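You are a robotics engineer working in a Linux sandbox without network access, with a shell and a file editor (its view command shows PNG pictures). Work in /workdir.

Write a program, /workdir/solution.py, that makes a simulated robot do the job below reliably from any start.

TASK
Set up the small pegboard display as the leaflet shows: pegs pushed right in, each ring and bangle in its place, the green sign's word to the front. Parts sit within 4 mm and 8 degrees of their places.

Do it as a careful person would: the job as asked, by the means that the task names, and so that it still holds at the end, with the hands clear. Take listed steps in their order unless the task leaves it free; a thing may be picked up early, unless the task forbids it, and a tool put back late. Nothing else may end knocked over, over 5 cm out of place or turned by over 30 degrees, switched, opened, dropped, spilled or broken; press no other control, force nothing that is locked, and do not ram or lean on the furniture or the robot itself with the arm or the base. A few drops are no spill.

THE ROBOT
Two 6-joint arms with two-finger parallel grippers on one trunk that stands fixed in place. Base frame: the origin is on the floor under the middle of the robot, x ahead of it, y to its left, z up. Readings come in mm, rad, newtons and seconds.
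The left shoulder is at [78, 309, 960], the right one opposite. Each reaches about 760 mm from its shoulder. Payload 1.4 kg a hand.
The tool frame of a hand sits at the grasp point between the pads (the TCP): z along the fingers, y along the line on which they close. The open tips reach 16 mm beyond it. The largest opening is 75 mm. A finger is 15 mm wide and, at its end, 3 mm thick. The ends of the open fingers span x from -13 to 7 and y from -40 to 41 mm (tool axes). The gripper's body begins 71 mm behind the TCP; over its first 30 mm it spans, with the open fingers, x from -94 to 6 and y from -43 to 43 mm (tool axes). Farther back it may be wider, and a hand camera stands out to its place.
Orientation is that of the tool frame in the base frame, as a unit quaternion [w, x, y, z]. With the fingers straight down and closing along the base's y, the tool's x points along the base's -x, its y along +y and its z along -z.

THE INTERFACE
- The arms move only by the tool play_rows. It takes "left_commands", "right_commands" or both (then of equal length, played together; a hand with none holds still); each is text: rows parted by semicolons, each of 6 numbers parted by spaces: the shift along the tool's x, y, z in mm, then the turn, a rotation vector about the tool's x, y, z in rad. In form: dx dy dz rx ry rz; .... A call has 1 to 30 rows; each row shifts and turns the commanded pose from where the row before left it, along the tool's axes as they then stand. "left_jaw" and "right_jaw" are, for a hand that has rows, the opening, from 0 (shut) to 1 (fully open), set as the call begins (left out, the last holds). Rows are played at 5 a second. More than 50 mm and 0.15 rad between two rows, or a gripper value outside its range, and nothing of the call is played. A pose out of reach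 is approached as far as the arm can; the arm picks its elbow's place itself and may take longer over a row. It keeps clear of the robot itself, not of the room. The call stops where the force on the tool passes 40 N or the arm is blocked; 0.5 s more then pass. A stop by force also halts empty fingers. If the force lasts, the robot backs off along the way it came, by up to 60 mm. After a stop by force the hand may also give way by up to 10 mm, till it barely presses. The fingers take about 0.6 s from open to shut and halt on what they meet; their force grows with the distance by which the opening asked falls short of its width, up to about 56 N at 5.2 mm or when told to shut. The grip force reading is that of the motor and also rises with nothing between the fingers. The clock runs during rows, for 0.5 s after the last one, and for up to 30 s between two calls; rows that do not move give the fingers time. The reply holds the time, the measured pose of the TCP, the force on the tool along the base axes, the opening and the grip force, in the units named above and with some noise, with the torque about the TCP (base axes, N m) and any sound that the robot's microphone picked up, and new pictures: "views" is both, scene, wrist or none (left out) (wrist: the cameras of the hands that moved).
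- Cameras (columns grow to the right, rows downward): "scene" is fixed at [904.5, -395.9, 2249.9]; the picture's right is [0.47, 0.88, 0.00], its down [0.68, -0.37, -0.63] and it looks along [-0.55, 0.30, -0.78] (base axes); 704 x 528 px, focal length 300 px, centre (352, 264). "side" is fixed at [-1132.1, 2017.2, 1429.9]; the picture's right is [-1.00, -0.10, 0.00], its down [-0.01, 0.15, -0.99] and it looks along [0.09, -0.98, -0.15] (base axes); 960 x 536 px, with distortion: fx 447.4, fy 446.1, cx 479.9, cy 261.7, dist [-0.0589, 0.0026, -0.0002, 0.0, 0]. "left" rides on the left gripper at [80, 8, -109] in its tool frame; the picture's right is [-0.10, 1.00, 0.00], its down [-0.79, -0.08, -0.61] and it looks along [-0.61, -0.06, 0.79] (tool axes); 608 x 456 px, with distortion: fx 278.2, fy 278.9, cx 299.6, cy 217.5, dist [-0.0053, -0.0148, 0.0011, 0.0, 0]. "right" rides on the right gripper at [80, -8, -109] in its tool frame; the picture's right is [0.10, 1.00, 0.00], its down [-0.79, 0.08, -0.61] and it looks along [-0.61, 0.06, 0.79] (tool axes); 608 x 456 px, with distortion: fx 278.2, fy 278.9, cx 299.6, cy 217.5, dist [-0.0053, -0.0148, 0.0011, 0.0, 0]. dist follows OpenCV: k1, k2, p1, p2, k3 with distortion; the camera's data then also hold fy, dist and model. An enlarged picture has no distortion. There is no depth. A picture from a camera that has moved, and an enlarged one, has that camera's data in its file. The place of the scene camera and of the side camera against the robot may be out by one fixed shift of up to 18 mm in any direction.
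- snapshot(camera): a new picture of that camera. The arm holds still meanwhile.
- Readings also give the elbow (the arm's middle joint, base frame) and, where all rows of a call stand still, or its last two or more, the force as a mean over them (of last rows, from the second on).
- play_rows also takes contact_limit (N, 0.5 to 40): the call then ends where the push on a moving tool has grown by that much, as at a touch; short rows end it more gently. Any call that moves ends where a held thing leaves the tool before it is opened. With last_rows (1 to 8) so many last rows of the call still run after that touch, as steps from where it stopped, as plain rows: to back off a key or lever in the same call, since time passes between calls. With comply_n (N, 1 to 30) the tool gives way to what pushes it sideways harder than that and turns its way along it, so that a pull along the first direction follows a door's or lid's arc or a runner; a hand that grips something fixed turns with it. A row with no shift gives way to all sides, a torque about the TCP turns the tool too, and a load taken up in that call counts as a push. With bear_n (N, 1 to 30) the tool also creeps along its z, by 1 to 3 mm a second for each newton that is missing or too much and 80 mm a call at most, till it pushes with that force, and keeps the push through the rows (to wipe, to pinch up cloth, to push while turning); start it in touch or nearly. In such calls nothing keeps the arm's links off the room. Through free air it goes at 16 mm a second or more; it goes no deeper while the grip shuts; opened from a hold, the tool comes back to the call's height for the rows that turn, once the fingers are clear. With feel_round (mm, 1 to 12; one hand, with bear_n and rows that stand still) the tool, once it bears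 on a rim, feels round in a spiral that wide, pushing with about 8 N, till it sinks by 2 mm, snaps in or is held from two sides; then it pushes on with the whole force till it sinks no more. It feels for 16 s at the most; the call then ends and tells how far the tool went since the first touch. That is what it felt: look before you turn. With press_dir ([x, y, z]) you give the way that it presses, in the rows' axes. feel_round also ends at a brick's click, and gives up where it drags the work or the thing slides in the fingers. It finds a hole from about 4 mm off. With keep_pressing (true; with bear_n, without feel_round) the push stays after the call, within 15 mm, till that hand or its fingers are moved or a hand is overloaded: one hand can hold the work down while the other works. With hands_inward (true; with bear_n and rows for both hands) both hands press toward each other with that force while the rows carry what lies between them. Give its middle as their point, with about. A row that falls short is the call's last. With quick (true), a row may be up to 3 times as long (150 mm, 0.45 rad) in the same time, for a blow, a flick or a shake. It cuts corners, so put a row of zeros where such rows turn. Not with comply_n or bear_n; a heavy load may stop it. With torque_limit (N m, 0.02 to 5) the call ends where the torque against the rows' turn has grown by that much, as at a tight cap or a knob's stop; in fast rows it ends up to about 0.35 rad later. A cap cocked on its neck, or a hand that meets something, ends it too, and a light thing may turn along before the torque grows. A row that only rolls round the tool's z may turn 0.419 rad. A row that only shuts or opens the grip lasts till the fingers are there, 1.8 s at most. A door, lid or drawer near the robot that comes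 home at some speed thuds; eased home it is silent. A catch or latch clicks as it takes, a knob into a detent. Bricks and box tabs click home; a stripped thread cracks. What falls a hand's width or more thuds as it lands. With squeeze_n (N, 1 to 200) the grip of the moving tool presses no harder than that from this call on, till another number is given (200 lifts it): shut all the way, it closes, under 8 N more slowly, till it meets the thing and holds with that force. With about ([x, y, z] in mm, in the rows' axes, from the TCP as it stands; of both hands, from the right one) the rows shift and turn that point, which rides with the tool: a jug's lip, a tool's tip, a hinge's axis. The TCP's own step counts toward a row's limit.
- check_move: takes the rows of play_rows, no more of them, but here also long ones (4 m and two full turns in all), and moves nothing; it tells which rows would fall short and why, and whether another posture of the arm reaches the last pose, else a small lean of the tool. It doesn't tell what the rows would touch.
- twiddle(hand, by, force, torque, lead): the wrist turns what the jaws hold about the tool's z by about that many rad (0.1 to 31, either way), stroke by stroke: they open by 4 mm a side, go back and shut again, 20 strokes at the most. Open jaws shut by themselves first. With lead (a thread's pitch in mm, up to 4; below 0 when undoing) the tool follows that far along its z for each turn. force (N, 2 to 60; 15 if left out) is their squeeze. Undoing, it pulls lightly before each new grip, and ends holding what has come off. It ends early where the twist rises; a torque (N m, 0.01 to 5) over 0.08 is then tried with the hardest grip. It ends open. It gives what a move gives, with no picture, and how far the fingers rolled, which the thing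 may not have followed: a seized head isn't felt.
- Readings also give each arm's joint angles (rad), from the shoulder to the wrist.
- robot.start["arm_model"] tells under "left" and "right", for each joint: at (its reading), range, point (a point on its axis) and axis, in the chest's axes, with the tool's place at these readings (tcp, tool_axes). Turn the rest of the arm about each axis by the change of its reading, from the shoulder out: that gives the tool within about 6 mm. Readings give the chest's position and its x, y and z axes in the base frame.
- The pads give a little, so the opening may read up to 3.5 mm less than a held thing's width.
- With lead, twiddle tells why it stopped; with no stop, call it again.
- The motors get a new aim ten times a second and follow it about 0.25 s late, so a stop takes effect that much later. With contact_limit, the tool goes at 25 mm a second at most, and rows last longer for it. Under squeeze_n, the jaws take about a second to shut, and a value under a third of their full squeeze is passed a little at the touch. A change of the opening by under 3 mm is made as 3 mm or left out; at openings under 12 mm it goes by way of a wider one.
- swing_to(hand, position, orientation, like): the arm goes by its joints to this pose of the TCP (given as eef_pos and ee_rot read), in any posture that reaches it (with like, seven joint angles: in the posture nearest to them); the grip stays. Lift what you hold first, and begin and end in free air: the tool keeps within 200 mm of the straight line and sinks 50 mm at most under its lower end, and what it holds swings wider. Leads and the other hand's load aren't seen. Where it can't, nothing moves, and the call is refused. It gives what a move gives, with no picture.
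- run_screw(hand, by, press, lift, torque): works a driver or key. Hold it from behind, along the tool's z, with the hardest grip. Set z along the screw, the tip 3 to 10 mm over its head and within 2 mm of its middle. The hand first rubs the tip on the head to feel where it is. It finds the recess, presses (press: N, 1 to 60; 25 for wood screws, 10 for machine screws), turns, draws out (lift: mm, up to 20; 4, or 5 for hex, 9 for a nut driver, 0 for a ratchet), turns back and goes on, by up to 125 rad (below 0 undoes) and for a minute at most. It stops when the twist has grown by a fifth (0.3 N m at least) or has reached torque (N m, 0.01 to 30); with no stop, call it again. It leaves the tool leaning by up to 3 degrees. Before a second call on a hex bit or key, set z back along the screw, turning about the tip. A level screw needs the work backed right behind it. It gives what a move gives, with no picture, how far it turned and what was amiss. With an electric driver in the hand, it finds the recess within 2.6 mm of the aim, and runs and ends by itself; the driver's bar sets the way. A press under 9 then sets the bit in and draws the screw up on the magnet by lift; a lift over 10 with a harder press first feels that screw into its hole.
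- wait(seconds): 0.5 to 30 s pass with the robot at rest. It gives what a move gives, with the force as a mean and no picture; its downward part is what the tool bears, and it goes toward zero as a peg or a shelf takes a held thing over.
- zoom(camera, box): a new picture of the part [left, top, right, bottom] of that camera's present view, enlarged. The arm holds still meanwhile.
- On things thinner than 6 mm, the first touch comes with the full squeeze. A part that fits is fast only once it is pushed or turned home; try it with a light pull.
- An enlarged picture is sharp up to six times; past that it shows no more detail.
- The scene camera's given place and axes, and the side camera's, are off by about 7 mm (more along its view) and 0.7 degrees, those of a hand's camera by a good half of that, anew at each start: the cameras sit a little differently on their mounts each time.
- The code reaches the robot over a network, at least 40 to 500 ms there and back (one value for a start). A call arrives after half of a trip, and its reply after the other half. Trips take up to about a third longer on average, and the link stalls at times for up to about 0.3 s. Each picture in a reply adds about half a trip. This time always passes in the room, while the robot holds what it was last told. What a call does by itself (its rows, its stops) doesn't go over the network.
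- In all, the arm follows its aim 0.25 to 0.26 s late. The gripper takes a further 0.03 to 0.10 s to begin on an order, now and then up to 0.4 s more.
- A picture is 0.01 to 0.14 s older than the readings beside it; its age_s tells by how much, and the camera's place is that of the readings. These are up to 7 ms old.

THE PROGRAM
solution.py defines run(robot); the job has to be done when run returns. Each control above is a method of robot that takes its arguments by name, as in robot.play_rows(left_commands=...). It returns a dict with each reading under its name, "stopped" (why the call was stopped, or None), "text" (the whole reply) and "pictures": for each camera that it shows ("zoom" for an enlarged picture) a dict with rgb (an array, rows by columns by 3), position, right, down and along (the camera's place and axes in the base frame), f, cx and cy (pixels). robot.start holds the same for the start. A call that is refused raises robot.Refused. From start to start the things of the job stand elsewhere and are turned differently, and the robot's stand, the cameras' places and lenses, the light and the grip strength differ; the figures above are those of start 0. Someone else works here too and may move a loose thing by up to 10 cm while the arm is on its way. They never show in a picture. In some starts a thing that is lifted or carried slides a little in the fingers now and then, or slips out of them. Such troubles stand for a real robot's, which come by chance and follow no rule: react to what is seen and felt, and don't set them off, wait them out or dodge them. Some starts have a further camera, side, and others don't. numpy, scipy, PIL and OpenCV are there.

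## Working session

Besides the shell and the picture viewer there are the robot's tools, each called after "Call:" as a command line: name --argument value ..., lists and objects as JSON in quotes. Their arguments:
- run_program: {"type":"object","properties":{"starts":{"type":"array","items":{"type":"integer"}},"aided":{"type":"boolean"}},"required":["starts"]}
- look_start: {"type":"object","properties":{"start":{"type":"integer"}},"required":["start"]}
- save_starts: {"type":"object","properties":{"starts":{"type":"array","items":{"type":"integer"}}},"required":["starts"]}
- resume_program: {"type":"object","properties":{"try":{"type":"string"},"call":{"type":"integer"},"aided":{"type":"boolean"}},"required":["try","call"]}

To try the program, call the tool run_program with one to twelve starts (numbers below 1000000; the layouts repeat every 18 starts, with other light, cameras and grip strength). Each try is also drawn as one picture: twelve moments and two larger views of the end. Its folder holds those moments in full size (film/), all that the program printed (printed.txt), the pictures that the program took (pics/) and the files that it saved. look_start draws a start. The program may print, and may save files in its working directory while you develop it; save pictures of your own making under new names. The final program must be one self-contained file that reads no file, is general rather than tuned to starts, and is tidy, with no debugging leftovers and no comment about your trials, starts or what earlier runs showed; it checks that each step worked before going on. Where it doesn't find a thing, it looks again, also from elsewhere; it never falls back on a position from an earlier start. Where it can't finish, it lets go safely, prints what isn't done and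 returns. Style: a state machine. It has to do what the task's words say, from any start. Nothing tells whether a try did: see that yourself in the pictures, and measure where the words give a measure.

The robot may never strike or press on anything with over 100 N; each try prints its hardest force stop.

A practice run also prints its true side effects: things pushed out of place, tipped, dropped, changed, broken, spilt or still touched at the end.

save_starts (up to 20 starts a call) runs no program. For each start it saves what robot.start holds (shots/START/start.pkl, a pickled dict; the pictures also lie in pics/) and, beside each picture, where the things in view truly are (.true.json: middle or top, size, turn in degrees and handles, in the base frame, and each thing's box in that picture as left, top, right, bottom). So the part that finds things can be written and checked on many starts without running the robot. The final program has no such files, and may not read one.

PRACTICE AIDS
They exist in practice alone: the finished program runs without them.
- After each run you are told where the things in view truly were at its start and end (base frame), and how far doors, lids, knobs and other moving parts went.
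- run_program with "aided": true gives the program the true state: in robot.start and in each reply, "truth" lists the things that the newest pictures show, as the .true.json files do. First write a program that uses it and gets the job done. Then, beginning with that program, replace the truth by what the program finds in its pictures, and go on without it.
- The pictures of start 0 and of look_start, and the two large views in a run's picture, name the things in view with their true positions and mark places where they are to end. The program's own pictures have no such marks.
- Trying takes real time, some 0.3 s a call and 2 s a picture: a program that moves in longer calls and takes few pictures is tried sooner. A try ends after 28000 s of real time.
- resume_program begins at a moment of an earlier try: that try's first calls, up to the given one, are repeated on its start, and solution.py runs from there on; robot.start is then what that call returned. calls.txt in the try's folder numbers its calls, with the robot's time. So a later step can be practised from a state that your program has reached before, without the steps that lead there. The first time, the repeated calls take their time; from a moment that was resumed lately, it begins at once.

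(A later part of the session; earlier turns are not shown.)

```bash
cd /workdir; cat dev/core.py
```

```text
import cv2
import numpy as np
from scipy.optimize import least_squares
from scipy.spatial.transform import Rotation

TABLE = 740.0
UP = np.array([0.0, 0.0, 1.0])


# ---------------------------------------------------------------- geometry

def pose(R=None, p=None):
    T = np.eye(4)
    if R is not None:
        T[:3, :3] = R
    if p is not None:
        T[:3, 3] = p
    return T


def shift(x=0.0, y=0.0, z=0.0):
    return pose(p=[x, y, z])


def rot(vector):
    return cv2.Rodrigues(np.asarray(vector, float))[0]


def log(R):
    return Rotation.from_matrix(R).as_rotvec()


def turn(axis, degrees):
    return pose(rot(np.eye(3)["xyz".index(axis)] * np.radians(degrees)))


def inv(T):
    return pose(T[:3, :3].T, -T[:3, :3].T @ T[:3, 3])


def apply(T, points):
    return np.asarray(points, float) @ T[:3, :3].T + T[:3, 3]


def moved(T, by):
    """The pose T shifted along the base axes."""
    return pose(p=by) @ T


def unit(v):
    return v / np.maximum(np.linalg.norm(v, axis=-1, keepdims=True), 1e-9)


def wrap(angle):
    return (angle + np.pi) % (2 * np.pi) - np.pi


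def yaw_of(T):
    return np.degrees(np.arctan2(T[1, 0], T[0, 0]))


def angle_between(a, b):
    return np.degrees(np.arccos(np.clip(unit(a) @ unit(b), -1, 1)))


def hand(heading, pitch, roll=0.0):
    """Tool orientation: fingers leaning by pitch from straight down toward the heading."""
    return turn("z", heading) @ turn("y", 180 - pitch) @ turn("z", roll)


def between(A, B, step=4.0, angle=0.03):
    """Poses on the straight way from A (left out) to B."""
    w, d = log(A[:3, :3].T @ B[:3, :3]), B[:3, 3] - A[:3, 3]
    n = max(1, int(np.ceil(max(np.linalg.norm(d) / step, np.linalg.norm(w) / angle))))
    return [pose(A[:3, :3] @ rot(w * k / n), A[:3, 3] + d * k / n) for k in range(1, n + 1)]


# ---------------------------------------------------------------- kinematics

JOINTS = [0, 1, 3, 4, 5, 6]
LOW = np.array([-2.5, -1.535, 0.30, -1.535, 0.035, -2.059])
HIGH = np.array([2.5, 2.059, 3.054, 1.535, 3.106, 2.059])
SHOULDER, UPPER, FOREARM, CRANK, WRIST, REACH, OFFSET = 20.0, 264.0, 252.2, 0.2402, 74.0, 166.4, 44.0


def chain(base, q):
    """Joint points, joint axes and tool pose for joint angles q (..., 6) of an arm with this base pose."""
    q = np.asarray(q, float)
    c, s = np.cos(q[..., :1]), np.sin(q[..., :1])
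    out, side = np.concatenate([c, s, 0 * c], -1), np.concatenate([-s, c, 0 * c], -1)

    def lean(a):
        return out * np.sin(a)[..., None] + UP * np.cos(a)[..., None]

    a = q[..., 1] + q[..., 2] + q[..., 3]
    shoulder = SHOULDER * out
    elbow = shoulder + UPPER * lean(q[..., 1])
    knuckle = elbow + FOREARM * lean(q[..., 1] + q[..., 2] - CRANK)
    z1, x1 = lean(a), lean(a + np.pi / 2)
    wrist = knuckle + WRIST * z1
    c, s = np.sin(q[..., 4:5]), -np.cos(q[..., 4:5])
    y1, z = side * c + z1 * s, z1 * c - side * s
    c, s = np.cos(q[..., 5:]), np.sin(q[..., 5:])
    x, y = x1 * c + y1 * s, y1 * c - x1 * s
    T = np.zeros(q.shape[:-1] + (4, 4))
    T[..., :3, :] = np.stack([x, y, z, wrist + REACH * z + OFFSET * x], -1)
    T[..., 3, 3] = 1
    points = np.stack([0 * out, shoulder, elbow, knuckle, wrist, wrist], -2)
    return apply(base, points), np.stack([UP + 0 * out, side, side, side, x1, z], -2) @ base[:3, :3].T, base @ T


def forward(base, q):
    return chain(base, q)[2]


def jacobian(base, q, point=None):
    points, axes, T = chain(base, q)
    point = T[:3, 3] if point is None else point
    return np.vstack([np.cross(axes, point - points).T, axes.T])


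def inverse(base, T):
    """Joint angles for tool poses T (..., 4, 4); out of reach they break the elbow's limit."""
    T = inv(base) @ T
    x, z = T[..., :3, 0], T[..., :3, 2]
    w = T[..., :3, 3] - REACH * z - OFFSET * x
    q0 = np.arctan2(w[..., 1], w[..., 0])
    out = np.stack([np.cos(q0), np.sin(q0), 0 * q0], -1)
    side = np.cross(UP, out)
    b = np.arcsin(np.clip(-(z * side).sum(-1), -1, 1))
    a = np.arctan2((z * out).sum(-1), z[..., 2])
    z1 = out * np.sin(a)[..., None] + UP * np.cos(a)[..., None]
    y1 = side * np.cos(b)[..., None] + z1 * np.sin(b)[..., None]
    q5 = np.arctan2((x * y1).sum(-1), (x * np.cross(side, z1)).sum(-1))
    k = w - WRIST * z1
    r, h = (k * out).sum(-1) - SHOULDER, k[..., 2]
    bend = np.arccos(np.clip((r * r + h * h - UPPER ** 2 - FOREARM ** 2) / (2 * UPPER * FOREARM), -1, 1))
    q1 = np.arctan2(r, h) - np.arctan2(FOREARM * np.sin(bend), UPPER + FOREARM * np.cos(bend))
    return np.stack([q0, q1, bend + CRANK, wrap(a - q1 - bend - CRANK), b + np.pi / 2, q5], -1)


def slack(q):
    """Distance in rad from the nearest joint limit; the stretched elbow counts as one."""
    return np.minimum(q - LOW - [0, 0, 0.15, 0, 0.1, 0], HIGH - q - [0, 0, 0, 0, 0.1, 0]).min(-1)


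def gravity(base, q):
    """Torque (N m) of the arm's own weight on each joint."""
    points, axes, T = chain(base, q)
    tool = T[..., :3, 3] - 30 * T[..., :3, 0] - 100 * T[..., :3, 2]
    middles = [(points[..., i, :] + points[..., i + 1, :]) / 2 for i in range(1, 5)] + [tool]
    torque = np.zeros(np.shape(q))
    for last, (mass, middle) in enumerate(zip((1.2, 1.0, 0.45, 0.4, 0.7), middles), 1):
        arm = np.cross(middle[..., None, :] - points, -9.81e-3 * mass * UP)
        torque += (arm * axes).sum(-1) * (np.arange(6) <= last)
    return torque


# ---------------------------------------------------------------- collision model

FIN = np.array([(-3, 12, 4), (2, 12, 4), (-8, 3, 5), (1, 3, 5), (-14, -9, 6), (0, -9, 6), (-22, -22, 7),
                (-2, -22, 7), (-32, -37, 9), (-3, -37, 9), (-50, -53, 11), (-27, -55, 11), (-5, -55, 11),
                (-82, -67, 12), (-62, -65, 12)], float)
PALM = np.array([(x, y, -82, 13) for x in (-82, -58, -32, -7) for y in (-31, 0, 31)]
                + [(-44, 0, -115, 32), (-44, 0, -150, 32), (-44, 0, -180, 32), (-82, 0, -102, 15),
                   (20, 0, -105, 13), (55, 0, -115, 13), (96, 0, -126, 24)], float)


def hand_balls(gap):
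    """Spheres (x, y, z, radius) in the tool frame that stand for the gripper and its camera."""
    fins = [np.c_[FIN[:, 0], s * (gap / 2 + FIN[:, 2] * 0.9 - 2), FIN[:, 1:]] for s in (-1, 1)]
    return np.vstack(fins + [PALM])


def arm_balls(base, q, balls):
    """Centres (..., n, 3) and radii of the arm's spheres together with the tool's spheres."""
    points, axes, T = chain(base, q)
    shoulder, elbow, knuckle, wrist = (points[..., i, :] for i in (1, 2, 3, 4))
    links = ([shoulder + (elbow - shoulder) * t for t in (0.1, 0.4, 0.7, 1.0)]
             + [elbow + (knuckle - elbow) * t for t in (0.25, 0.5, 0.75, 1.0)]
             + [wrist - 62 * axes[..., 4, :], (wrist + knuckle) / 2 - 45 * axes[..., 4, :]])
    tool = np.einsum("...ij,nj->...ni", T[..., :3, :3], balls[:, :3]) + T[..., None, :3, 3]
    return np.concatenate([np.stack(links, -2), tool], -2), np.r_[[45] * 4, [40] * 4, 42, 30, balls[:, 3]]


def box_distance(box, points):
    T, half = box
    d = np.abs((points - T[:3, 3]) @ T[:3, :3]) - half
    return np.linalg.norm(np.maximum(d, 0), axis=-1) + np.minimum(d.max(-1), 0)


def box_balls(box, radius):
    """Spheres that fill a box."""
    T, half = box
    radius = min(radius, max(half))
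    ticks = [np.linspace(-1, 1, int(np.ceil(max(h - radius, 0) * 1.6 / radius)) + 1) * max(h - radius, 0)
             for h in half]
    grid = np.stack(np.meshgrid(*ticks), -1).reshape(-1, 3)
    return np.c_[apply(T, grid), np.full(len(grid), radius)]


TRUNK = [(shift(0, 0, 845), np.array([155.0, 450.0, 40.0])), (shift(-60, 0, 1200), np.array([55.0, 70.0, 330.0])),
         (shift(60, 300, 900), np.array([50.0, 50.0, 65.0])), (shift(60, -300, 900), np.array([50.0, 50.0, 65.0]))]


# ---------------------------------------------------------------- one arm

class Trouble(Exception):
    """A step could not be done as planned."""


BAND = np.array([3.0, 12.5, 6.0, 11.0, 7.5, 5.5]) / 1000
STIFFNESS = np.array([80.0, 80.0, 80.0, 10.0, 10.0, 10.0])


class Arm:
    """One arm. Poses given to it and taken from it are true ones: readings plus the calibrated errors."""

    def __init__(self, robot, name):
        self.robot, self.name = robot, name
        self.sign = 1 if name == "left" else -1
        self.base = self.stand = shift(60.0, 300.0 * self.sign, round(robot.start["chest position"][2]))
        self.offset, self.play, self.flex = np.zeros(6), np.zeros(6), np.zeros(6)
        self.bias, self.way = np.zeros(6), np.zeros(6)
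        self.other, self.read = None, None
        self.load, self.forces = np.zeros((0, 4)), {}
        self.update(robot.start)
        self.command = forward(self.stand, self.read)
        picture = robot.start["pictures"][name]
        self.mount = inv(self.command) @ camera_pose(picture)

    def update(self, reply):
        q = np.array(reply[self.name + "_joint angles"])[JOINTS]
        if self.name == "left":
            q = q * [-1, 1, 1, 1, -1, -1] + [0, 0, 0, 0, np.pi, 0]
        w, x, y, z = reply[self.name + "_ee_rot"]
        T = forward(self.stand, q)
        miss = np.r_[reply[self.name + "_eef_pos"] - T[:3, 3],
                     log(Rotation.from_quat([x, y, z, w]).as_matrix() @ T[:3, :3].T)]
        weight = np.array([10, 10, 10, 1500, 1500, 1500.0])
        rows = np.vstack([jacobian(self.stand, q) * weight[:, None], np.eye(6) * 2500])
        q = q + np.linalg.lstsq(rows, np.r_[miss * weight, np.zeros(6)], rcond=None)[0]
        if self.read is not None:
            self.way = np.clip(self.way + (q - self.read) / 0.003, -1, 1)
        self.read = q
        self.gap = reply[self.name + "_finger_gap"]
        self.force = np.array(reply.get(self.name + "_mean force", reply[self.name + "_force"]))

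    def effort(self, q):
        """Joint torques (N m) for the forces that the tool is to exert: (point of the tool, force) by name."""
        points, axes, T = chain(self.base, q)
        torque = np.zeros(np.shape(q))
        for point, force in self.forces.values():
            torque += (np.cross((T[..., :3, :3] @ point + T[..., :3, 3])[..., None, :] - points, force) * axes).sum(-1)
        return torque / 1000

    def strain(self, q, way, effort=None):
        """The side of its backlash that each joint lies on, and the torque on it."""
        torque = gravity(self.base, q) - (self.effort(q) if effort is None else effort)
        return np.clip(torque / [0.1, 0.1, 0.1, 0.03, 0.03, 0.03] - way, -1, 1), torque

    def error(self, q, way, effort=None):
        side, torque = self.strain(q, way, effort)
        return self.offset + self.play * side + self.flex * torque

    def aim(self, read):
        """The command under which the joints stay at these readings."""
        return read + self.bias + self.effort(read) / STIFFNESS

    @property
    def lag(self):
        """How far the command lies beyond what holds the joints where they are."""
        return inverse(self.stand, self.command) - self.aim(self.read)

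    @property
    def q(self):
        return self.read + self.error(self.read, self.way)

    @property
    def pose(self):
        return forward(self.base, self.q)

    def to_read(self, q, way=0.0):
        return q - self.error(q, way)

    def solve(self, T):
        return inverse(self.base, T)

    def room(self, q):
        """How far true joint angles q are from the limits, which hold for the readings."""
        return slack(self.to_read(q))

    def clearance(self, q, boxes, gap=None, load=None, floor=True):
        """Least distance (mm) of the arm and what it holds from the boxes, the table and the robot."""
        load = self.load if load is None else load
        centres, radii = arm_balls(self.base, q, np.vstack([hand_balls(self.gap if gap is None else gap), load]))
        least = (centres[..., 2] - radii).min(-1) - (TABLE if floor else 0)
        low, high = centres.reshape(-1, 3).min(0) - 90, centres.reshape(-1, 3).max(0) + 90
        for box in boxes:
            span = np.abs(box[0][:3, :3]) @ box[1]
            if np.all(box[0][:3, 3] + span > low) and np.all(box[0][:3, 3] - span < high):
                least = np.minimum(least, (box_distance(box, centres) - radii).min(-1))
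        centres, radii = arm_balls(self.stand, self.to_read(q), hand_balls(self.gap if gap is None else gap))
        for box in TRUNK:
            least = np.minimum(least, (box_distance(box, centres[..., 7:, :]) - radii[7:]).min(-1))
        own = np.linalg.norm(centres[..., 10:, None, :] - centres[..., None, :2, :], axis=-1)
        return np.minimum(least, (own - radii[10:, None] - radii[:2]).min((-1, -2)))

    def apart(self, q, gap=None, load=None, other=None):
        """Least distance from the other arm."""
        load = self.load if load is None else load
        mine, r = arm_balls(self.base, q, np.vstack([hand_balls(self.gap if gap is None else gap), load]))
        o = self.other
        theirs, s = arm_balls(o.base, o.q if other is None else other, np.vstack([hand_balls(o.gap), o.load]))
        square = (mine ** 2).sum(-1)[..., None] + (theirs ** 2).sum(-1) - 2 * mine @ theirs.T
        return (np.sqrt(np.maximum(square, 0)) - r[:, None] - s).min((-1, -2))

    def route(self, goal, boxes, margin=18.0, upright=None):
        """A free way through joint space to the goal, as a list of corners."""
        start = self.q

        def free(q):
            return np.minimum(self.clearance(q, boxes), self.apart(q) - 15)

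        ends = np.array([start, goal])
        near = np.minimum(free(ends) - 2, margin)

        def open_leg(a, b):
            n = int(np.abs(b - a).max() / 0.025) + 2
            for t in (np.linspace(0, 1, 7)[1:-1], np.linspace(0, 1, n)):
                q = a + (b - a) * t[:, None]
                need = np.minimum(margin, (near + 60 * np.abs(q[:, None] - ends).max(-1)).min(-1))
                if np.any(free(q) < need):
                    return False
                if upright is not None and np.any(forward(self.base, q)[:, 2, :3] @ upright < 0.77):
                    return False
            return True

        if open_leg(start, goal):
            return [goal]
        random = np.random.default_rng(1)
        trees = [[[start]], [[goal]]]
        for spread in (0.15, 0.3, 0.3, 0.5, 0.5, 0.8, 0.8):
            vias = start + (goal - start) * random.uniform(0, 1, (120, 1)) + random.normal(0, spread, (120, 6))
            vias = vias[(self.room(vias) > 0.05) & (free(vias) > margin)]
            for via in sorted(vias, key=lambda v: np.linalg.norm(v - start) + np.linalg.norm(v - goal))[:40]:
                reached = []
                for tree in trees:
                    nearest = sorted(tree, key=lambda way: np.linalg.norm(way[-1] - via))[:3]
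                    way = next((w for w in [tree[0]] + nearest[len(tree) == 1:] if open_leg(w[-1], via)), None)
                    if way is not None:
                        tree.append(way + [via])
                        reached.append(way)
                if len(reached) == 2:
                    return reached[0][1:] + [via] + reached[1][::-1]
        raise Trouble("no free way for the %s arm" % self.name)

    def rows(self, commands):
        """Text rows that take the commanded pose through the given commanded joint angles."""
        text, self.played = [], [self.command]
        for T in forward(self.stand, np.clip(commands, LOW + 0.004, HIGH - 0.004)):
            step = inv(self.command) @ T
            row = np.r_[step[:3, 3].round(3), log(step[:3, :3]).round(6)]
            self.command = self.command @ pose(rot(row[3:]), row[:3])
            self.played.append(self.command)
            text.append(" ".join("%.6f" % v for v in row))
        return "; ".join(text)

    def spaced(self, commands, step, angle=0.12):
        """Commanded joint angles, evenly spaced so that no row is longer than the step."""
        path = [inverse(self.stand, self.command)]
        for q in commands:
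            path += list(np.linspace(path[-1], q, int(np.abs(q - path[-1]).max() / 0.01) + 2)[1:])
        path = np.array(path)
        T = forward(self.stand, path)
        travel = np.linalg.norm(np.diff(T[:, :3, 3], axis=0), axis=1) / step
        swing = np.linalg.norm(np.diff(T[:, :3, :3], axis=0), axis=(1, 2)) / np.sqrt(2) / angle
        length = np.r_[0, np.cumsum(np.maximum(np.maximum(travel, swing), np.abs(np.diff(path, axis=0)).max(1) / 0.15))]
        n = max(1, int(np.ceil(length[-1])))
        ticks = np.arange(1, n + 1, dtype=float)
        if n > 2:
            ticks = np.r_[0.4, ticks[:-1], n - 0.5, n - 0.15, n]
        return np.stack([np.interp(ticks * length[-1] / n, length, path[:, j]) for j in range(6)], -1)

    def send(self, commands, **options):
        """Plays commanded joint angles; tells whether all of them ran."""
        if "jaw" in options:
            options[self.name + "_jaw"] = float(np.clip(options.pop("jaw") / 75.0, 0, 1))
        for first in range(0, len(commands), 30):
            options[self.name + "_commands"] = self.rows(commands[first:first + 30])
            if not self.take(self.robot.play_rows(**options)):
                return False
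        return True

    def take(self, reply):
        self.update(reply)
        self.other.update(reply)
        self.reply = reply
        if reply["stopped"] or "reach" in reply["text"]:
            self.command = forward(self.stand, self.read)
            return False
        return True

    def lead(self, path):
        """Commands for true joint angles: each joint is led by its friction in the way that it goes."""
        way, last, commands = self.way.copy(), self.q, []
        for q in path:
            way = np.clip(way + (q - last) / 0.003, -1, 1)
            last = q
            commands.append(self.aim(self.to_read(q, way)) + BAND * way)
        return commands, way

    def follow(self, path, step=35.0, learn=0.5, **options):
        """Moves through true joint angles; tells whether it got to the end without a stop."""
        dense = [self.q]
        for q in path:
            dense += list(np.linspace(dense[-1], q, int(np.abs(q - dense[-1]).max() / 0.03) + 2)[1:])
        commands, way = self.lead(dense[1:])
        before = self.read
        if not self.send(self.spaced(commands, step), **options):
            return False
        sure = (np.abs(way) == 1) & (np.abs(self.read - before) > 0.01)
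        self.bias += np.where(sure, learn * (self.lag - BAND * way), 0)
        self.way = np.where(sure, way, self.way)
        return True

    def line(self, goal, step=20.0, **options):
        """Moves the tool straight to a pose."""
        path = self.solve(np.array(between(self.pose, goal, 8.0, 0.05)))
        if self.room(path).min() < min(-0.02, self.room(self.q) - 0.02):
            raise Trouble("the %s arm does not reach" % self.name)
        return self.follow(path, step, **options)

    def go(self, goal, boxes, step=40.0, **options):
        """Moves by a free way to a pose or to true joint angles."""
        goal = self.solve(goal) if np.ndim(goal) == 2 else np.asarray(goal, float)
        if self.room(goal) < -0.02:
            raise Trouble("the %s arm does not reach" % self.name)
        if not self.follow(self.route(goal, boxes, **options), step):
            raise Trouble("the %s arm was stopped on its way" % self.name)

    def rest(self, **options):
        """Takes the lead off all joints, so that friction holds the arm where it is."""
        return self.send(self.spaced([self.aim(self.read)], 10.0), **options)

    def settle(self, goal, point=(0, 0, 0), tolerance=0.7, lever=40.0, weights=None, tries=14):
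        """Nudges single joints until a point of the tool is where the goal pose has it."""
        scale = np.diag([1, 1, 1, lever, lever, lever])
        if weights is not None:
            scale[:3, :3] = weights
        extra = np.full(6, -0.002)
        for _ in range(tries):
            T = self.pose
            here = apply(T, point)
            miss = scale @ np.r_[apply(goal, point) - here, log(goal[:3, :3] @ T[:3, :3].T)]
            if np.linalg.norm(miss) < tolerance:
                break
            rows = scale @ jacobian(self.base, self.q, here)
            choices = []
            for mask in SUBSETS:
                step = np.zeros(6)
                step[mask] = np.linalg.lstsq(rows[:, mask], miss, rcond=None)[0]
                noise = (0.0012 * np.linalg.norm(rows[:, mask])) ** 2
                choices.append((np.sum((miss - rows @ step) ** 2) + 0.5 * noise + 1e3 * step @ step, step))
            step = min(choices, key=lambda c: c[0])[1]
            way, before = np.sign(step), self.read
            backlash = self.error(before, np.where(way == 0, self.way, way)) - self.error(before, self.way)
            command = self.aim(before + step - backlash) + way * (BAND + extra)
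            if not self.send(self.spaced([command], 10.0)):
                return np.inf
            went = (self.read - before) * way
            short = np.abs(step - backlash) - went
            extra += np.where(way != 0, np.clip(np.where(went < 0.0005, 0.002, 0.5 * short), -0.002, 0.003), 0)
            self.bias += np.where((way != 0) & (went > 0.001), 0.25 * (self.lag - BAND * way), 0)
        else:
            T = self.pose
            miss = scale @ np.r_[apply(goal, point) - apply(T, point), log(goal[:3, :3] @ T[:3, :3].T)]
        return np.linalg.norm(miss)

    def grip(self, gap, squeeze=200, rows=5):
        """Sets the fingers while the arm stands still."""
        self.send(list(self.spaced([self.aim(self.read)], 10.0)) + [self.aim(self.read)] * rows, jaw=gap, squeeze_n=squeeze)


SUBSETS = [np.array([bool(n >> j & 1) for j in range(6)]) for n in range(1, 64)]


def camera_pose(picture):
    axes = np.array([picture["right"], picture["down"], picture["along"]]).T
    return pose(Rotation.from_matrix(axes).as_matrix(), picture["position"])
```

```bash
cd /workdir; cat dev/cal.py; cat dev/see.py
```

```text
from core import *
#BEGIN


# ---------------------------------------------------------------- pictures

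class View:
    """A picture of a hand camera with the arm's state at that moment."""

    def __init__(self, arm, picture):
        self.arm, self.read, self.way, self.gap = arm, arm.read, arm.way, arm.gap
        self.effort = arm.effort(arm.read)
        self.rgb = np.ascontiguousarray(picture["rgb"][..., :3])
        self.size = np.array(self.rgb.shape[1::-1])
        self.f = np.array([picture["f"], picture.get("fy", picture["f"])])
        self.centre = np.array([picture["cx"], picture["cy"]])
        self.dist = np.array(picture.get("dist", np.zeros(5)), float)
        self.wobble, self.grey, self.blurs = np.zeros(6), np.zeros(3), {}
        self.place()
        self.open = self.free()

    def blurred(self, sigma):
        sigma = max(round(sigma * 2) / 2, 0.5)
        if sigma not in self.blurs:
            self.blurs = {sigma: cv2.GaussianBlur(self.rgb.astype(np.float32), (0, 0), sigma)}
        return self.blurs[sigma]

    def place(self):
        self.q = self.read + self.arm.error(self.read, self.way, self.effort) + self.wobble
        self.tool = forward(self.arm.base, self.q)
        self.pose = self.tool @ self.arm.mount
        self.eye = self.pose[:3, 3]

    def project(self, points):
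        """Pixels of points in the base frame; points behind the camera land far outside."""
        local = (np.asarray(points) - self.eye) @ self.pose[:3, :3]
        x = local[..., :2] / np.maximum(local[..., 2:], 1e-3)
        r = np.minimum((x ** 2).sum(-1, keepdims=True), 2.5)
        k1, k2, p1, p2, _ = self.dist
        cross = 2 * x[..., :1] * x[..., 1:]
        x = x * (1 + k1 * r + k2 * r * r) + cross * [p1, p2] + (r + 2 * np.minimum(x * x, 2.5)) * [p2, p1]
        return x * self.f + self.centre

    def normalised(self, pixels):
        K = np.array([[self.f[0], 0, self.centre[0]], [0, self.f[1], self.centre[1]], [0, 0, 1]])
        return cv2.undistortPoints(np.reshape(pixels, (-1, 1, 2)).astype(float), K, self.dist)[:, 0]

    def rays(self, pixels):
        return unit(np.c_[self.normalised(pixels), np.ones(len(pixels))] @ self.pose[:3, :3].T)

    def on_plane(self, pixels, z):
        rays = self.rays(pixels)
        return self.eye + rays * ((z - self.eye[2]) / np.minimum(rays[:, 2], -1e-3))[:, None]

    def free(self, grow=3.0):
        """Mask of the pixels that the own gripper leaves free; grow is a margin in mm."""
        mask = np.full(self.rgb.shape[:2], 255, np.uint8)
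        half = self.gap / 2
        tip = [(6, 0, 16), (6, 3.5, 16), (-7, 0, 16), (-7, 3.5, 16)]
        neck = [(6, 0, -10), (6, 8, -10), (-21, 0, -10), (-21, 6, -10)]
        waist = [(6, 0, -34), (6, 14, -34), (-40, 0, -34), (-40, 10, -34)]
        root = [(6, 0, -52), (6, 22, -52), (-63, 0, -52), (-63, 18, -52), (6, 28, -71), (-94, 0, -60), (-94, 28, -71)]
        solids = [[(x, s * (half + y), z) for x, y, z in part] for s in (-1, 1)
                  for part in (tip + neck, neck + waist, waist + root)]
        solids.append([(x, y, z) for x in (6, -94) for y in (-half - 28, half + 28) for z in (-61, -78)])
        solids.append([(x, y, z) for x in (6, -94) for y in (-45, 45) for z in (-71, -105)])
        solids.append([(x, y, z) for x in (-12, -94) for y in (-34, 34) for z in (-91, -150)])
        corners = grow * np.array([(x, y, z) for x in (-1, 1) for y in (-1, 1) for z in (-1, 1)])
        for solid in solids:
            points = apply(self.tool, (np.array(solid)[:, None] + corners).reshape(-1, 3))
            hull = cv2.convexHull(np.clip(self.project(points), -2e4, 2e4).round().astype(np.int32))
            cv2.fillConvexPoly(mask, hull, 0)
        return mask

    def sample(self, image, points, border=0):
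        """Values of an image of this view at a grid of points in the base frame."""
        pixels = np.clip(self.project(points), -1e4, 1e4).astype(np.float32)
        return cv2.remap(image, pixels[..., 0], pixels[..., 1], cv2.INTER_LINEAR, borderValue=border)


def ground(x0, x1, y0, y1, step, z):
    x, y = np.meshgrid(np.arange(x0, x1, step), np.arange(y0, y1, step), indexing="ij")
    return np.stack([x, y, np.full(x.shape, float(z))], -1)


# ---------------------------------------------------------------- self-calibration

def features(view):
    """SIFT points of the picture as it looks from straight above: normalised pixels, descriptors, places."""
    grid = ground(100, 1100, -700, 700, 1.0, TABLE + 15)
    image = view.sample(cv2.cvtColor(view.rgb, cv2.COLOR_RGB2GRAY), grid)
    steep = (view.eye[2] - TABLE) / np.linalg.norm(grid - view.eye, axis=-1) > 0.42
    mask = cv2.erode((view.sample(view.free(9.0), grid) > 250) * steep * np.uint8(255), np.ones((9, 9), np.uint8))
    sift = cv2.SIFT_create(1500, contrastThreshold=0.015, enable_precise_upscale=True)
    keys, descriptors = sift.detectAndCompute(image, mask)
    if len(keys) < 2:
        return np.zeros((0, 2)), np.zeros((0, 128), np.float32), np.zeros((0, 3))
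    places = np.array([(100 + k.pt[1], -700 + k.pt[0], TABLE + 15) for k in keys])
    local = apply(inv(view.pose), places)
    return local[:, :2] / local[:, 2:], np.sqrt(descriptors / descriptors.sum(1, keepdims=True)), places


def directions(view, x):
    return unit(np.c_[x, np.ones(len(x))] @ view.pose[:3, :3].T)


def match(views, found, gate):
    """Pairs (view, point, view, point) that look alike and whose rays pass within the gate (rad)."""
    pairs = []
    for i, a in enumerate(views):
        for j, b in enumerate(views[:i]):
            if min(len(found[i][0]), len(found[j][0])) < 2:
                continue
            ra, rb = directions(a, found[i][0]), directions(b, found[j][0])
            plane = unit(np.cross(a.eye - b.eye, ra))
            likeness = np.where(np.abs(plane @ rb.T) < gate, found[i][1] @ found[j][1].T, 0)
            best, rows = likeness.argmax(1), np.arange(len(ra))
            first, mutual = likeness[rows, best], likeness.argmax(0)[best] == rows
            likeness[rows, best] = 0
            good = mutual & (first > 0.9) & (1 - first < 0.55 * (1 - likeness.max(1)))
            good &= np.linalg.norm(found[i][2] - found[j][2][best], axis=1) < 250
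            pairs += [(i, k, j, best[k]) for k in rows[good]]
    return pairs


def chains(pairs):
    """Joins pairs into tracks over several views."""
    track_of = {}
    for i, k, j, m in pairs:
        a, b = track_of.setdefault((i, k), {(i, k)}), track_of.setdefault((j, m), {(j, m)})
        if a is not b and not {v for v, _ in a} & {v for v, _ in b}:
            a |= b
            track_of.update({member: a for member in b})
    return [sorted(t) for t in {id(t): t for t in track_of.values()}.values() if len(t) > 1]


USUAL_PLAY = 0.002
USUAL_FLEX = np.array([0.8, 0.85, 0.4, 3.0, 3.5, 3.0]) / 1000
SPREAD = np.r_[[0.05] * 6, [0.0005] * 6, np.array([0.1, 0.2, 0.3, 0.7, 0.7, 0.7]) / 1000,
               [3.0, 3.0, 5.0], [0.006] * 3, [4.0] * 3, [0.006] * 2]
WOBBLE = 0.001


def adjust(views, found, tracks, scales, state):
    """Bundle adjustment of both arms' joint errors and camera mounts; returns the points and their misfit."""
    arms = list(state)
    point = np.array([n for n, track in enumerate(tracks) for _ in track])
    seen_by = np.array([i for track in tracks for i, _ in track])
    x = np.array([found[i][0][k] for track in tracks for i, k in track])
    size = len(SPREAD) * len(arms)
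    prior = 1 / np.r_[np.tile(SPREAD, len(arms)), np.full(6 * len(views), WOBBLE)] ** 2

    def total(values):
        out = np.zeros((len(tracks),) + values.shape[1:])
        np.add.at(out, point, values)
        return out

    weight = np.ones(len(x))
    for scale in scales:
        poses = np.array([v.pose for v in views])[seen_by]
        R, eye = poses[:, :3, :3], poses[:, :3, 3]
        ray = unit(np.einsum("nij,nj->ni", R, np.c_[x, np.ones(len(x))]))
        across = (np.eye(3) - ray[:, :, None] * ray[:, None, :]) * weight[:, None, None]
        pull = np.diag([0, 0, 1e-5])
        points = np.linalg.solve(total(across) + pull + 1e-9 * np.eye(3),
                                 total(across @ eye[..., None]) + pull @ [[0], [0], [TABLE]])[..., 0]
        arm = points[point] - eye
        local = np.einsum("nji,nj->ni", R, arm)
        depth = np.maximum(local[:, 2], 50)
        misfit = 278 * (x - local[:, :2] / depth[:, None])
        lens = np.concatenate([np.broadcast_to(np.eye(2), (len(x), 2, 2)), -(local[:, :2] / depth[:, None])[..., None]], 2)
        by_point = 278 / depth[:, None, None] * lens @ R.transpose(0, 2, 1)
        by_view = np.concatenate([-by_point, np.cross(by_point, arm[:, None])], 2)
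        sound = (local[:, 2] > 80) & (np.abs(points[point, 2] - TABLE - 120) < 150 + 3 * scale)
        weight = sound / (1 + (misfit ** 2).sum(1) / scale ** 2) ** 2 + 1e-6
        w = (weight * sound / max(0.5, 0.4 * scale) ** 2)[:, None, None]
        own = np.linalg.inv(total(w * by_point.transpose(0, 2, 1) @ by_point) + 1e-6 * np.eye(3))
        mixed = np.zeros((len(tracks), len(views), 6, 3))
        mixed[point, seen_by] = w * by_view.transpose(0, 2, 1) @ by_point
        mixed = mixed.reshape(len(tracks), -1, 3)
        reduced = mixed @ own
        H = -np.tensordot(reduced, mixed, ([0, 2], [0, 2]))
        g = -np.einsum("nij,nj->i", reduced, total((w * by_point * misfit[..., None]).sum(1)))
        A = np.zeros((6 * len(views), len(prior)))
        for i, view in enumerate(views):
            mine, rows = seen_by == i, slice(6 * i, 6 * i + 6)
            H[rows, rows] += np.einsum("nki,nkj->ij", w[mine] * by_view[mine], by_view[mine])
            g[rows] += np.einsum("nki,nk->i", w[mine] * by_view[mine], misfit[mine])
            J, first = jacobian(view.arm.base, view.q, view.eye), arms.index(view.arm) * len(SPREAD)
            tilt = np.vstack([np.cross(np.eye(3)[:2], view.eye - view.arm.base[:3, 3]).T, np.eye(3, 2)])
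            side, torque = view.arm.strain(view.read, view.way, view.effort)
            A[rows, first:first + len(SPREAD)] = np.c_[J, J * side, J * torque,
                                                       np.kron(np.eye(2), view.pose[:3, :3]), np.eye(6, 3), tilt]
            A[rows, size + 6 * i:size + 6 * i + 6] = J
        values = np.concatenate([state[a][0] for a in arms] + [v.wobble for v in views])
        values += np.linalg.solve(A.T @ H @ A + np.diag(prior), A.T @ g - prior * values)
        for a, new in zip(arms, np.split(values[:size], len(arms))):
            state[a][0] = new
            a.offset, a.play, a.flex = new[:6], USUAL_PLAY + new[6:12], USUAL_FLEX + new[12:18]
            a.mount = state[a][1] @ pose(rot(new[21:24]), new[18:21])
            a.base = a.stand @ pose(rot(np.r_[new[27:], 0]), new[24:27])
        for view, wobble in zip(views, values[size:].reshape(-1, 6)):
            view.wobble = wobble
            view.place()
    good = sound & (np.linalg.norm(misfit, axis=1) < 1.5)
    return points[total(good * 1.0) >= 3], np.bincount(seen_by[good], minlength=len(views))


def calibrate(views):
    """Finds the arms' true kinematics from the survey; returns the points seen and the support of each view."""
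    state = {v.arm: [np.zeros(len(SPREAD)), v.arm.mount] for v in views}
    found = [features(v) for v in views]
    pairs = match(views, found, 0.3)
    pairs = pairs[::len(pairs) // 4000 + 1]
    adjust(views, found, [[p[:2], p[2:]] for p in pairs], (60, 40, 25, 15, 10, 6, 4, 3, 2, 2), state)
    return adjust(views, found, chains(match(views, found, 0.012)), (4, 3, 2, 1.5, 1.2, 1, 1, 1), state)
from cal import *
#BEGIN


# ---------------------------------------------------------------- shapes of the parts

def circle(centre, u, v, radius, n):
    """Points and tangents of a circle in the plane of the unit vectors u and v."""
    a = (np.arange(n) + 0.5)[:, None] * 2 * np.pi / n
    return centre + radius * (np.cos(a) * u + np.sin(a) * v), np.cos(a) * v - np.sin(a) * u


class Block:
    """A box about its middle, less some boxes (middle, half size) and bores (middle, axis, radius, half length)."""

    def __init__(self, size, cuts=(), bores=(), spacing=4.0):
        self.half, self.bores = np.array(size) / 2, bores
        self.cuts = [(np.array(c, float), np.array(h, float)) for c, h in cuts]
        points, tangents = [], []
        for middle, half in [(np.zeros(3), self.half)] + self.cuts:
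            low, high = np.maximum(middle - half, -self.half), np.minimum(middle + half, self.half)
            for k, (along, u, v) in enumerate(np.roll(np.eye(3), -k, 0) for k in range(3)):
                n = max(3, int((high - low)[k] / spacing))
                line = (low[k] + (high - low)[k] * (np.arange(n) + 0.5) / n)[:, None] * along
                for corner in (a * u + b * v for a in (low, high) for b in (low, high)):
                    around = sum(self.inside(line + corner + 0.2 * (a * u + b * v)) * 1 for a in (-1, 1) for b in (-1, 1))
                    points.append((line + corner)[around % 2 == 1])
                    tangents.append(np.tile(along, (len(points[-1]), 1)))
        for middle, axis, radius, length in bores:
            along, u, v = np.roll(np.eye(3), -axis, 0)
            for end in (-1, 1):
                if abs(middle[axis] + end * length) >= self.half[axis]:
                    centre = np.array(middle) * (1 - along) + end * along * self.half
                    for found, part in zip((points, tangents), circle(centre, u, v, radius, 12 + int(radius))):
                        found.append(part)
        self.points, self.tangents = np.vstack(points), np.vstack(tangents)

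    def inside(self, p):
        solid = np.all(np.abs(p) < self.half, -1)
        for middle, half in self.cuts:
            solid &= np.any(np.abs(p - middle) > half, -1)
        candidates = p[solid]
        kept = np.ones(len(candidates), bool)
        for middle, axis, radius, length in self.bores:
            d = (candidates - middle) ** 2
            kept &= (d[:, axis] > length ** 2) | (d.sum(1) - d[:, axis] > radius ** 2)
        solid[solid] = kept
        return solid

    def edges(self, eye):
        return self.points, self.tangents, np.ones(len(self.points), bool)


class Turned:
    """A body turned about z, from its outline of (radius, z) with z rising; it may have a bore."""

    def __init__(self, outline, bore=0.0, creases=()):
        self.r, self.z = np.array(outline, float).T
        self.bore, self.half = bore, np.array([self.r.max(), self.r.max(), self.z.max()])
        rims = list(outline) + ([(bore, self.z[0]), (bore, self.z[-1])] if bore else [])
        circles = [circle([0, 0, z], np.eye(3)[0], np.eye(3)[1], r, 28 + int(r)) for r, z in rims]
        self.points, self.tangents = (np.vstack(part) for part in zip(*circles))
        self.sharp = np.concatenate([[k in creases or k >= len(outline)] * len(c[0]) for k, c in enumerate(circles)])

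    def inside(self, p):
        r = np.hypot(p[..., 0], p[..., 1])
        return (r < np.interp(p[..., 2], self.z, self.r, 0, 0)) & (r > self.bore)

    def edges(self, eye):
        z = np.arange(self.z[0] + 0.4, self.z[-1], 1.5)
        r = np.interp(z, self.z, self.r)
        slope = (np.interp(z + 0.05, self.z, self.r) - r) / 0.05
        c = (r - slope * (z - eye[2])) / max(np.hypot(eye[0], eye[1]), 1e-6)
        z, r, slope, c = (np.tile(v[np.abs(c) < 1], 2) for v in (z, r, slope, c))
        a = np.arctan2(eye[1], eye[0]) + np.arccos(c) * np.repeat([-1, 1], len(c) // 2)
        points = np.c_[r * np.cos(a), r * np.sin(a), z]
        tangents = unit(np.c_[slope * np.cos(a), slope * np.sin(a), np.ones(len(a))])
        return np.vstack([self.points, points]), np.vstack([self.tangents, tangents]), np.r_[self.sharp, z > 1e9]


HOLES = {(row, column): np.array([0.0, 90.0 - 45 * column, 82.5 - 45 * row]) for row in range(4) for column in range(5)}
FOOT = Block((125, 300, 34), [((8.25, 0, 17), (9.4, 130.7, 28))], spacing=5.0)
BOARD = Block((18, 260, 235), bores=[(h, 0, 5.0, 10) for h in HOLES.values()], spacing=8.0)
SHELF = Block((50, 140, 17), [((0, y, -8.5), (30, 7.7, 7)) for y in (-45, 45)],
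              [((0, y, 8.5), 2, 15.8, 3) for y in (-36, 36)], 3.0)
SIGN = Block((31.5, 140, 45), [((0, 0, -22.5), (9.5, 80, 12))], spacing=3.0)
PEG = Turned([(6.5, -39), (9, -36), (9, -33.2), (7, -31.5), (7, 21.2), (4.9, 21.5), (4.9, 37.2), (3.6, 39)])
CONE = Turned([(13, -24), (14, -22.5), (14, -20), (4.2, 21.5), (2.8, 23.5), (1, 24)])
RING = Turned([(10.6, -4.5), (11.4, -2.2), (11.4, 2.2), (10.6, 4.5)], 9.0, (3, 0))
BANGLE = Turned([(34, -8), (36.3, -4.5), (37, 0), (36.3, 4.5), (34, 8)], 31.0)


# ---------------------------------------------------------------- fitting a shape to pictures

def tint(rgb):
    """Brightness, redness and blueness, as logarithms."""
    r, g, b = np.moveaxis(np.log(np.asarray(rgb, np.float32) + 8), -1, 0)
    return np.stack([(r + g + b) / 3, r - g, b - g], -1)


def hidden(eye, points, boxes):
    """Which points have one of the boxes between them and the eye."""
    out = np.zeros(len(points), bool)
    for T, half in boxes:
        start = apply(inv(T), eye)
        way = apply(inv(T), points) - start
        way = np.where(np.abs(way) < 1e-9, 1e-9, way)
        a, b = (-half - start) / way, (half - start) / way
        enter, leave = np.minimum(a, b).max(1), np.maximum(a, b).min(1)
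        out |= (enter < leave) & (leave > 0) & (enter < 0.995)
    return out


def outline(shape, T, view, boxes):
    """Visible edge points of a shape: places, pixels, normals in the picture, and whether they bound the shape."""
    eye = apply(inv(T), view.eye)
    points, tangents, sharp = shape.edges(eye)
    world = apply(T, points)
    pixels = view.project(world)
    keep = np.all((pixels > 3) & (pixels < view.size - 4), 1) & ~hidden(view.eye, world, boxes)
    keep[keep] = view.open[tuple(pixels[keep].astype(int).T[::-1])] > 0
    back = unit(eye - points)
    keep &= np.linalg.norm(np.cross(back, tangents), axis=1) > 0.25
    points, tangents, sharp, back = points[keep], tangents[keep], sharp[keep], back[keep]
    across = unit(np.cross(back, tangents))
    steps = np.geomspace(0.4, 2 * shape.half.max(), 16)[:, None, None]
    front = np.array([shape.inside(points + s * 0.2 * across + steps * back).any(0) for s in (-1, 1)])
    behind = np.array([shape.inside(points + s * 0.2 * across - np.r_[0 * steps[:1], steps] * back).any(0) for s in (-1, 1)])
    body = front | behind
    bound = body[0] != body[1]
    keep = bound | (sharp & ~front.all(0) & body[0])
    across *= np.where(body[1] & bound, -1, 1)[:, None]
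    points, across, tangents = points[keep], across[keep], tangents[keep]
    pixels = view.project(apply(T, points))
    along = unit(view.project(apply(T, points + 0.1 * tangents)) - pixels)
    normals = along[:, ::-1] * [1, -1]
    normals *= np.sign((normals * (view.project(apply(T, points + 0.1 * across)) - pixels)).sum(1))[:, None]
    return points, pixels, normals, bound[keep]


def edge_candidates(view, colour, pixels, normals, bound, reach):
    """Offsets (px) and strengths of the colour edges on each normal within the reach."""
    step = max(0.7, reach / 28)
    s = np.arange(-int(reach / step) - 4, int(reach / step) + 5) * step
    image = view.blurred(step * 0.7)
    lines = 0
    for side in (-1.2 * step, 0, 1.2 * step):
        at = ((pixels + side * normals[:, ::-1] * [1, -1])[:, None] + s[:, None] * normals[:, None]).astype(np.float32)
        lines = lines + cv2.remap(image, at[..., 0], at[..., 1], cv2.INTER_LINEAR, borderMode=cv2.BORDER_REPLICATE) / 3
    change = np.linalg.norm(lines[:, 2:] - lines[:, :-2], axis=-1)
    like = likeness(tint(lines) - view.grey, colour) if colour else np.ones(lines.shape[:2])
    peak, before, after = change[:, 3:-3], change[:, 2:-4], change[:, 4:-2]
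    offsets = s[4:-4] + step * 0.5 * (before - after) / np.minimum(before + after - 2 * peak, -1e-6) * (peak >= before) * (peak > after)
    inner, outer = np.maximum(like[:, :-8], like[:, 2:-6]), like[:, 8:]
    belongs = np.where(bound[:, None], 0.3 * inner + 0.7 * np.clip(inner - outer, 0, 1), 0.6 * np.maximum(inner, outer))
    contrast = peak / (lines[:, 4:-4].mean(-1) + 40)
    strength = contrast ** 2 / (contrast ** 2 + 0.07 ** 2) * (belongs + 0.03) * (peak >= before) * (peak > after)
    return offsets, strength


class Fit:
    """A fitted pose, the share of the outline that the pictures bear out, and how much outline was in view."""

    def __init__(self, T, support, seen, spread):
        self.pose, self.support, self.seen, self.spread = T, support, seen, spread


def fit(shape, colour, start, views, freedom, reach=6.0, boxes=(), frame=None):
    """Moves a shape from its starting pose until its edges lie on those of the pictures.

    freedom: standard deviations (mm, degrees) of the pose along and about the axes of the frame."""
    frame = start if frame is None else frame
    prior = np.diag(1 / np.r_[freedom[:3], np.radians(freedom[3:])] ** 2)
    axes, T, total = frame[:3, :3], start, np.zeros(6)
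    for search in (reach, reach / 2, min(reach / 4, 1.5), 0.0):
        pivot = apply(T @ inv(start), frame[:3, 3])
        rows, candidates = [], []
        for view in views:
            points, pixels, normals, bound = outline(shape, T, view, boxes)
            if len(points) < 5:
                continue
            world = apply(T, points)
            slope = np.stack([((view.project(world + 0.1 * a) - pixels) * normals).sum(1) / 0.1 for a in np.eye(3)], 1)
            scale = np.median(np.linalg.norm(slope, axis=1))
            grain = max(0.8, 0.14 * scale)
            wide = max(search * scale, 4 * grain)
            offsets, strength = edge_candidates(view, colour, pixels, normals, bound, wide)
            best = np.argsort(-strength, 1)[:, :5]
            rows.append(np.c_[slope @ axes, np.cross(world - pivot, slope) @ axes] / grain)
            candidates.append([np.take_along_axis(offsets, best, 1) / grain, np.take_along_axis(strength, best, 1),
                               np.full((len(points), 1), wide / grain)])
        if not rows:
            return Fit(start, 0.0, 0, np.array(freedom, float))
        J = np.vstack(rows)
        offsets, strength, wide = (np.vstack(part) for part in zip(*candidates))
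        step = np.zeros(6)
        for narrow in np.geomspace(0.5, 0.18, 10):
            sigma = np.maximum(wide * narrow, 0.9)
            weight = strength * np.exp(-0.5 * ((offsets - (J @ step)[:, None]) / sigma) ** 2)
            share = weight / (weight.sum(1, keepdims=True) + 0.12)
            w = share.sum(1) / sigma[:, 0] ** 2 / 4
            aim = (share * offsets).sum(1) / (share.sum(1) + 1e-9)
            H = J.T @ (J * w[:, None]) + prior
            step = np.linalg.solve(H, J.T @ (w * aim) - prior @ total)
        total += step
        T = pose(rot(axes @ step[3:]), pivot + axes @ step[:3]) @ pose(p=-pivot) @ T
    near = np.abs(offsets - (J @ step)[:, None]) < 2
    spread = np.sqrt(np.diag(np.linalg.inv(H))) * [1, 1, 1, 57.3, 57.3, 57.3]
    return Fit(T, float(np.mean((strength * near).max(1) > 0.2)), len(J), spread)
```

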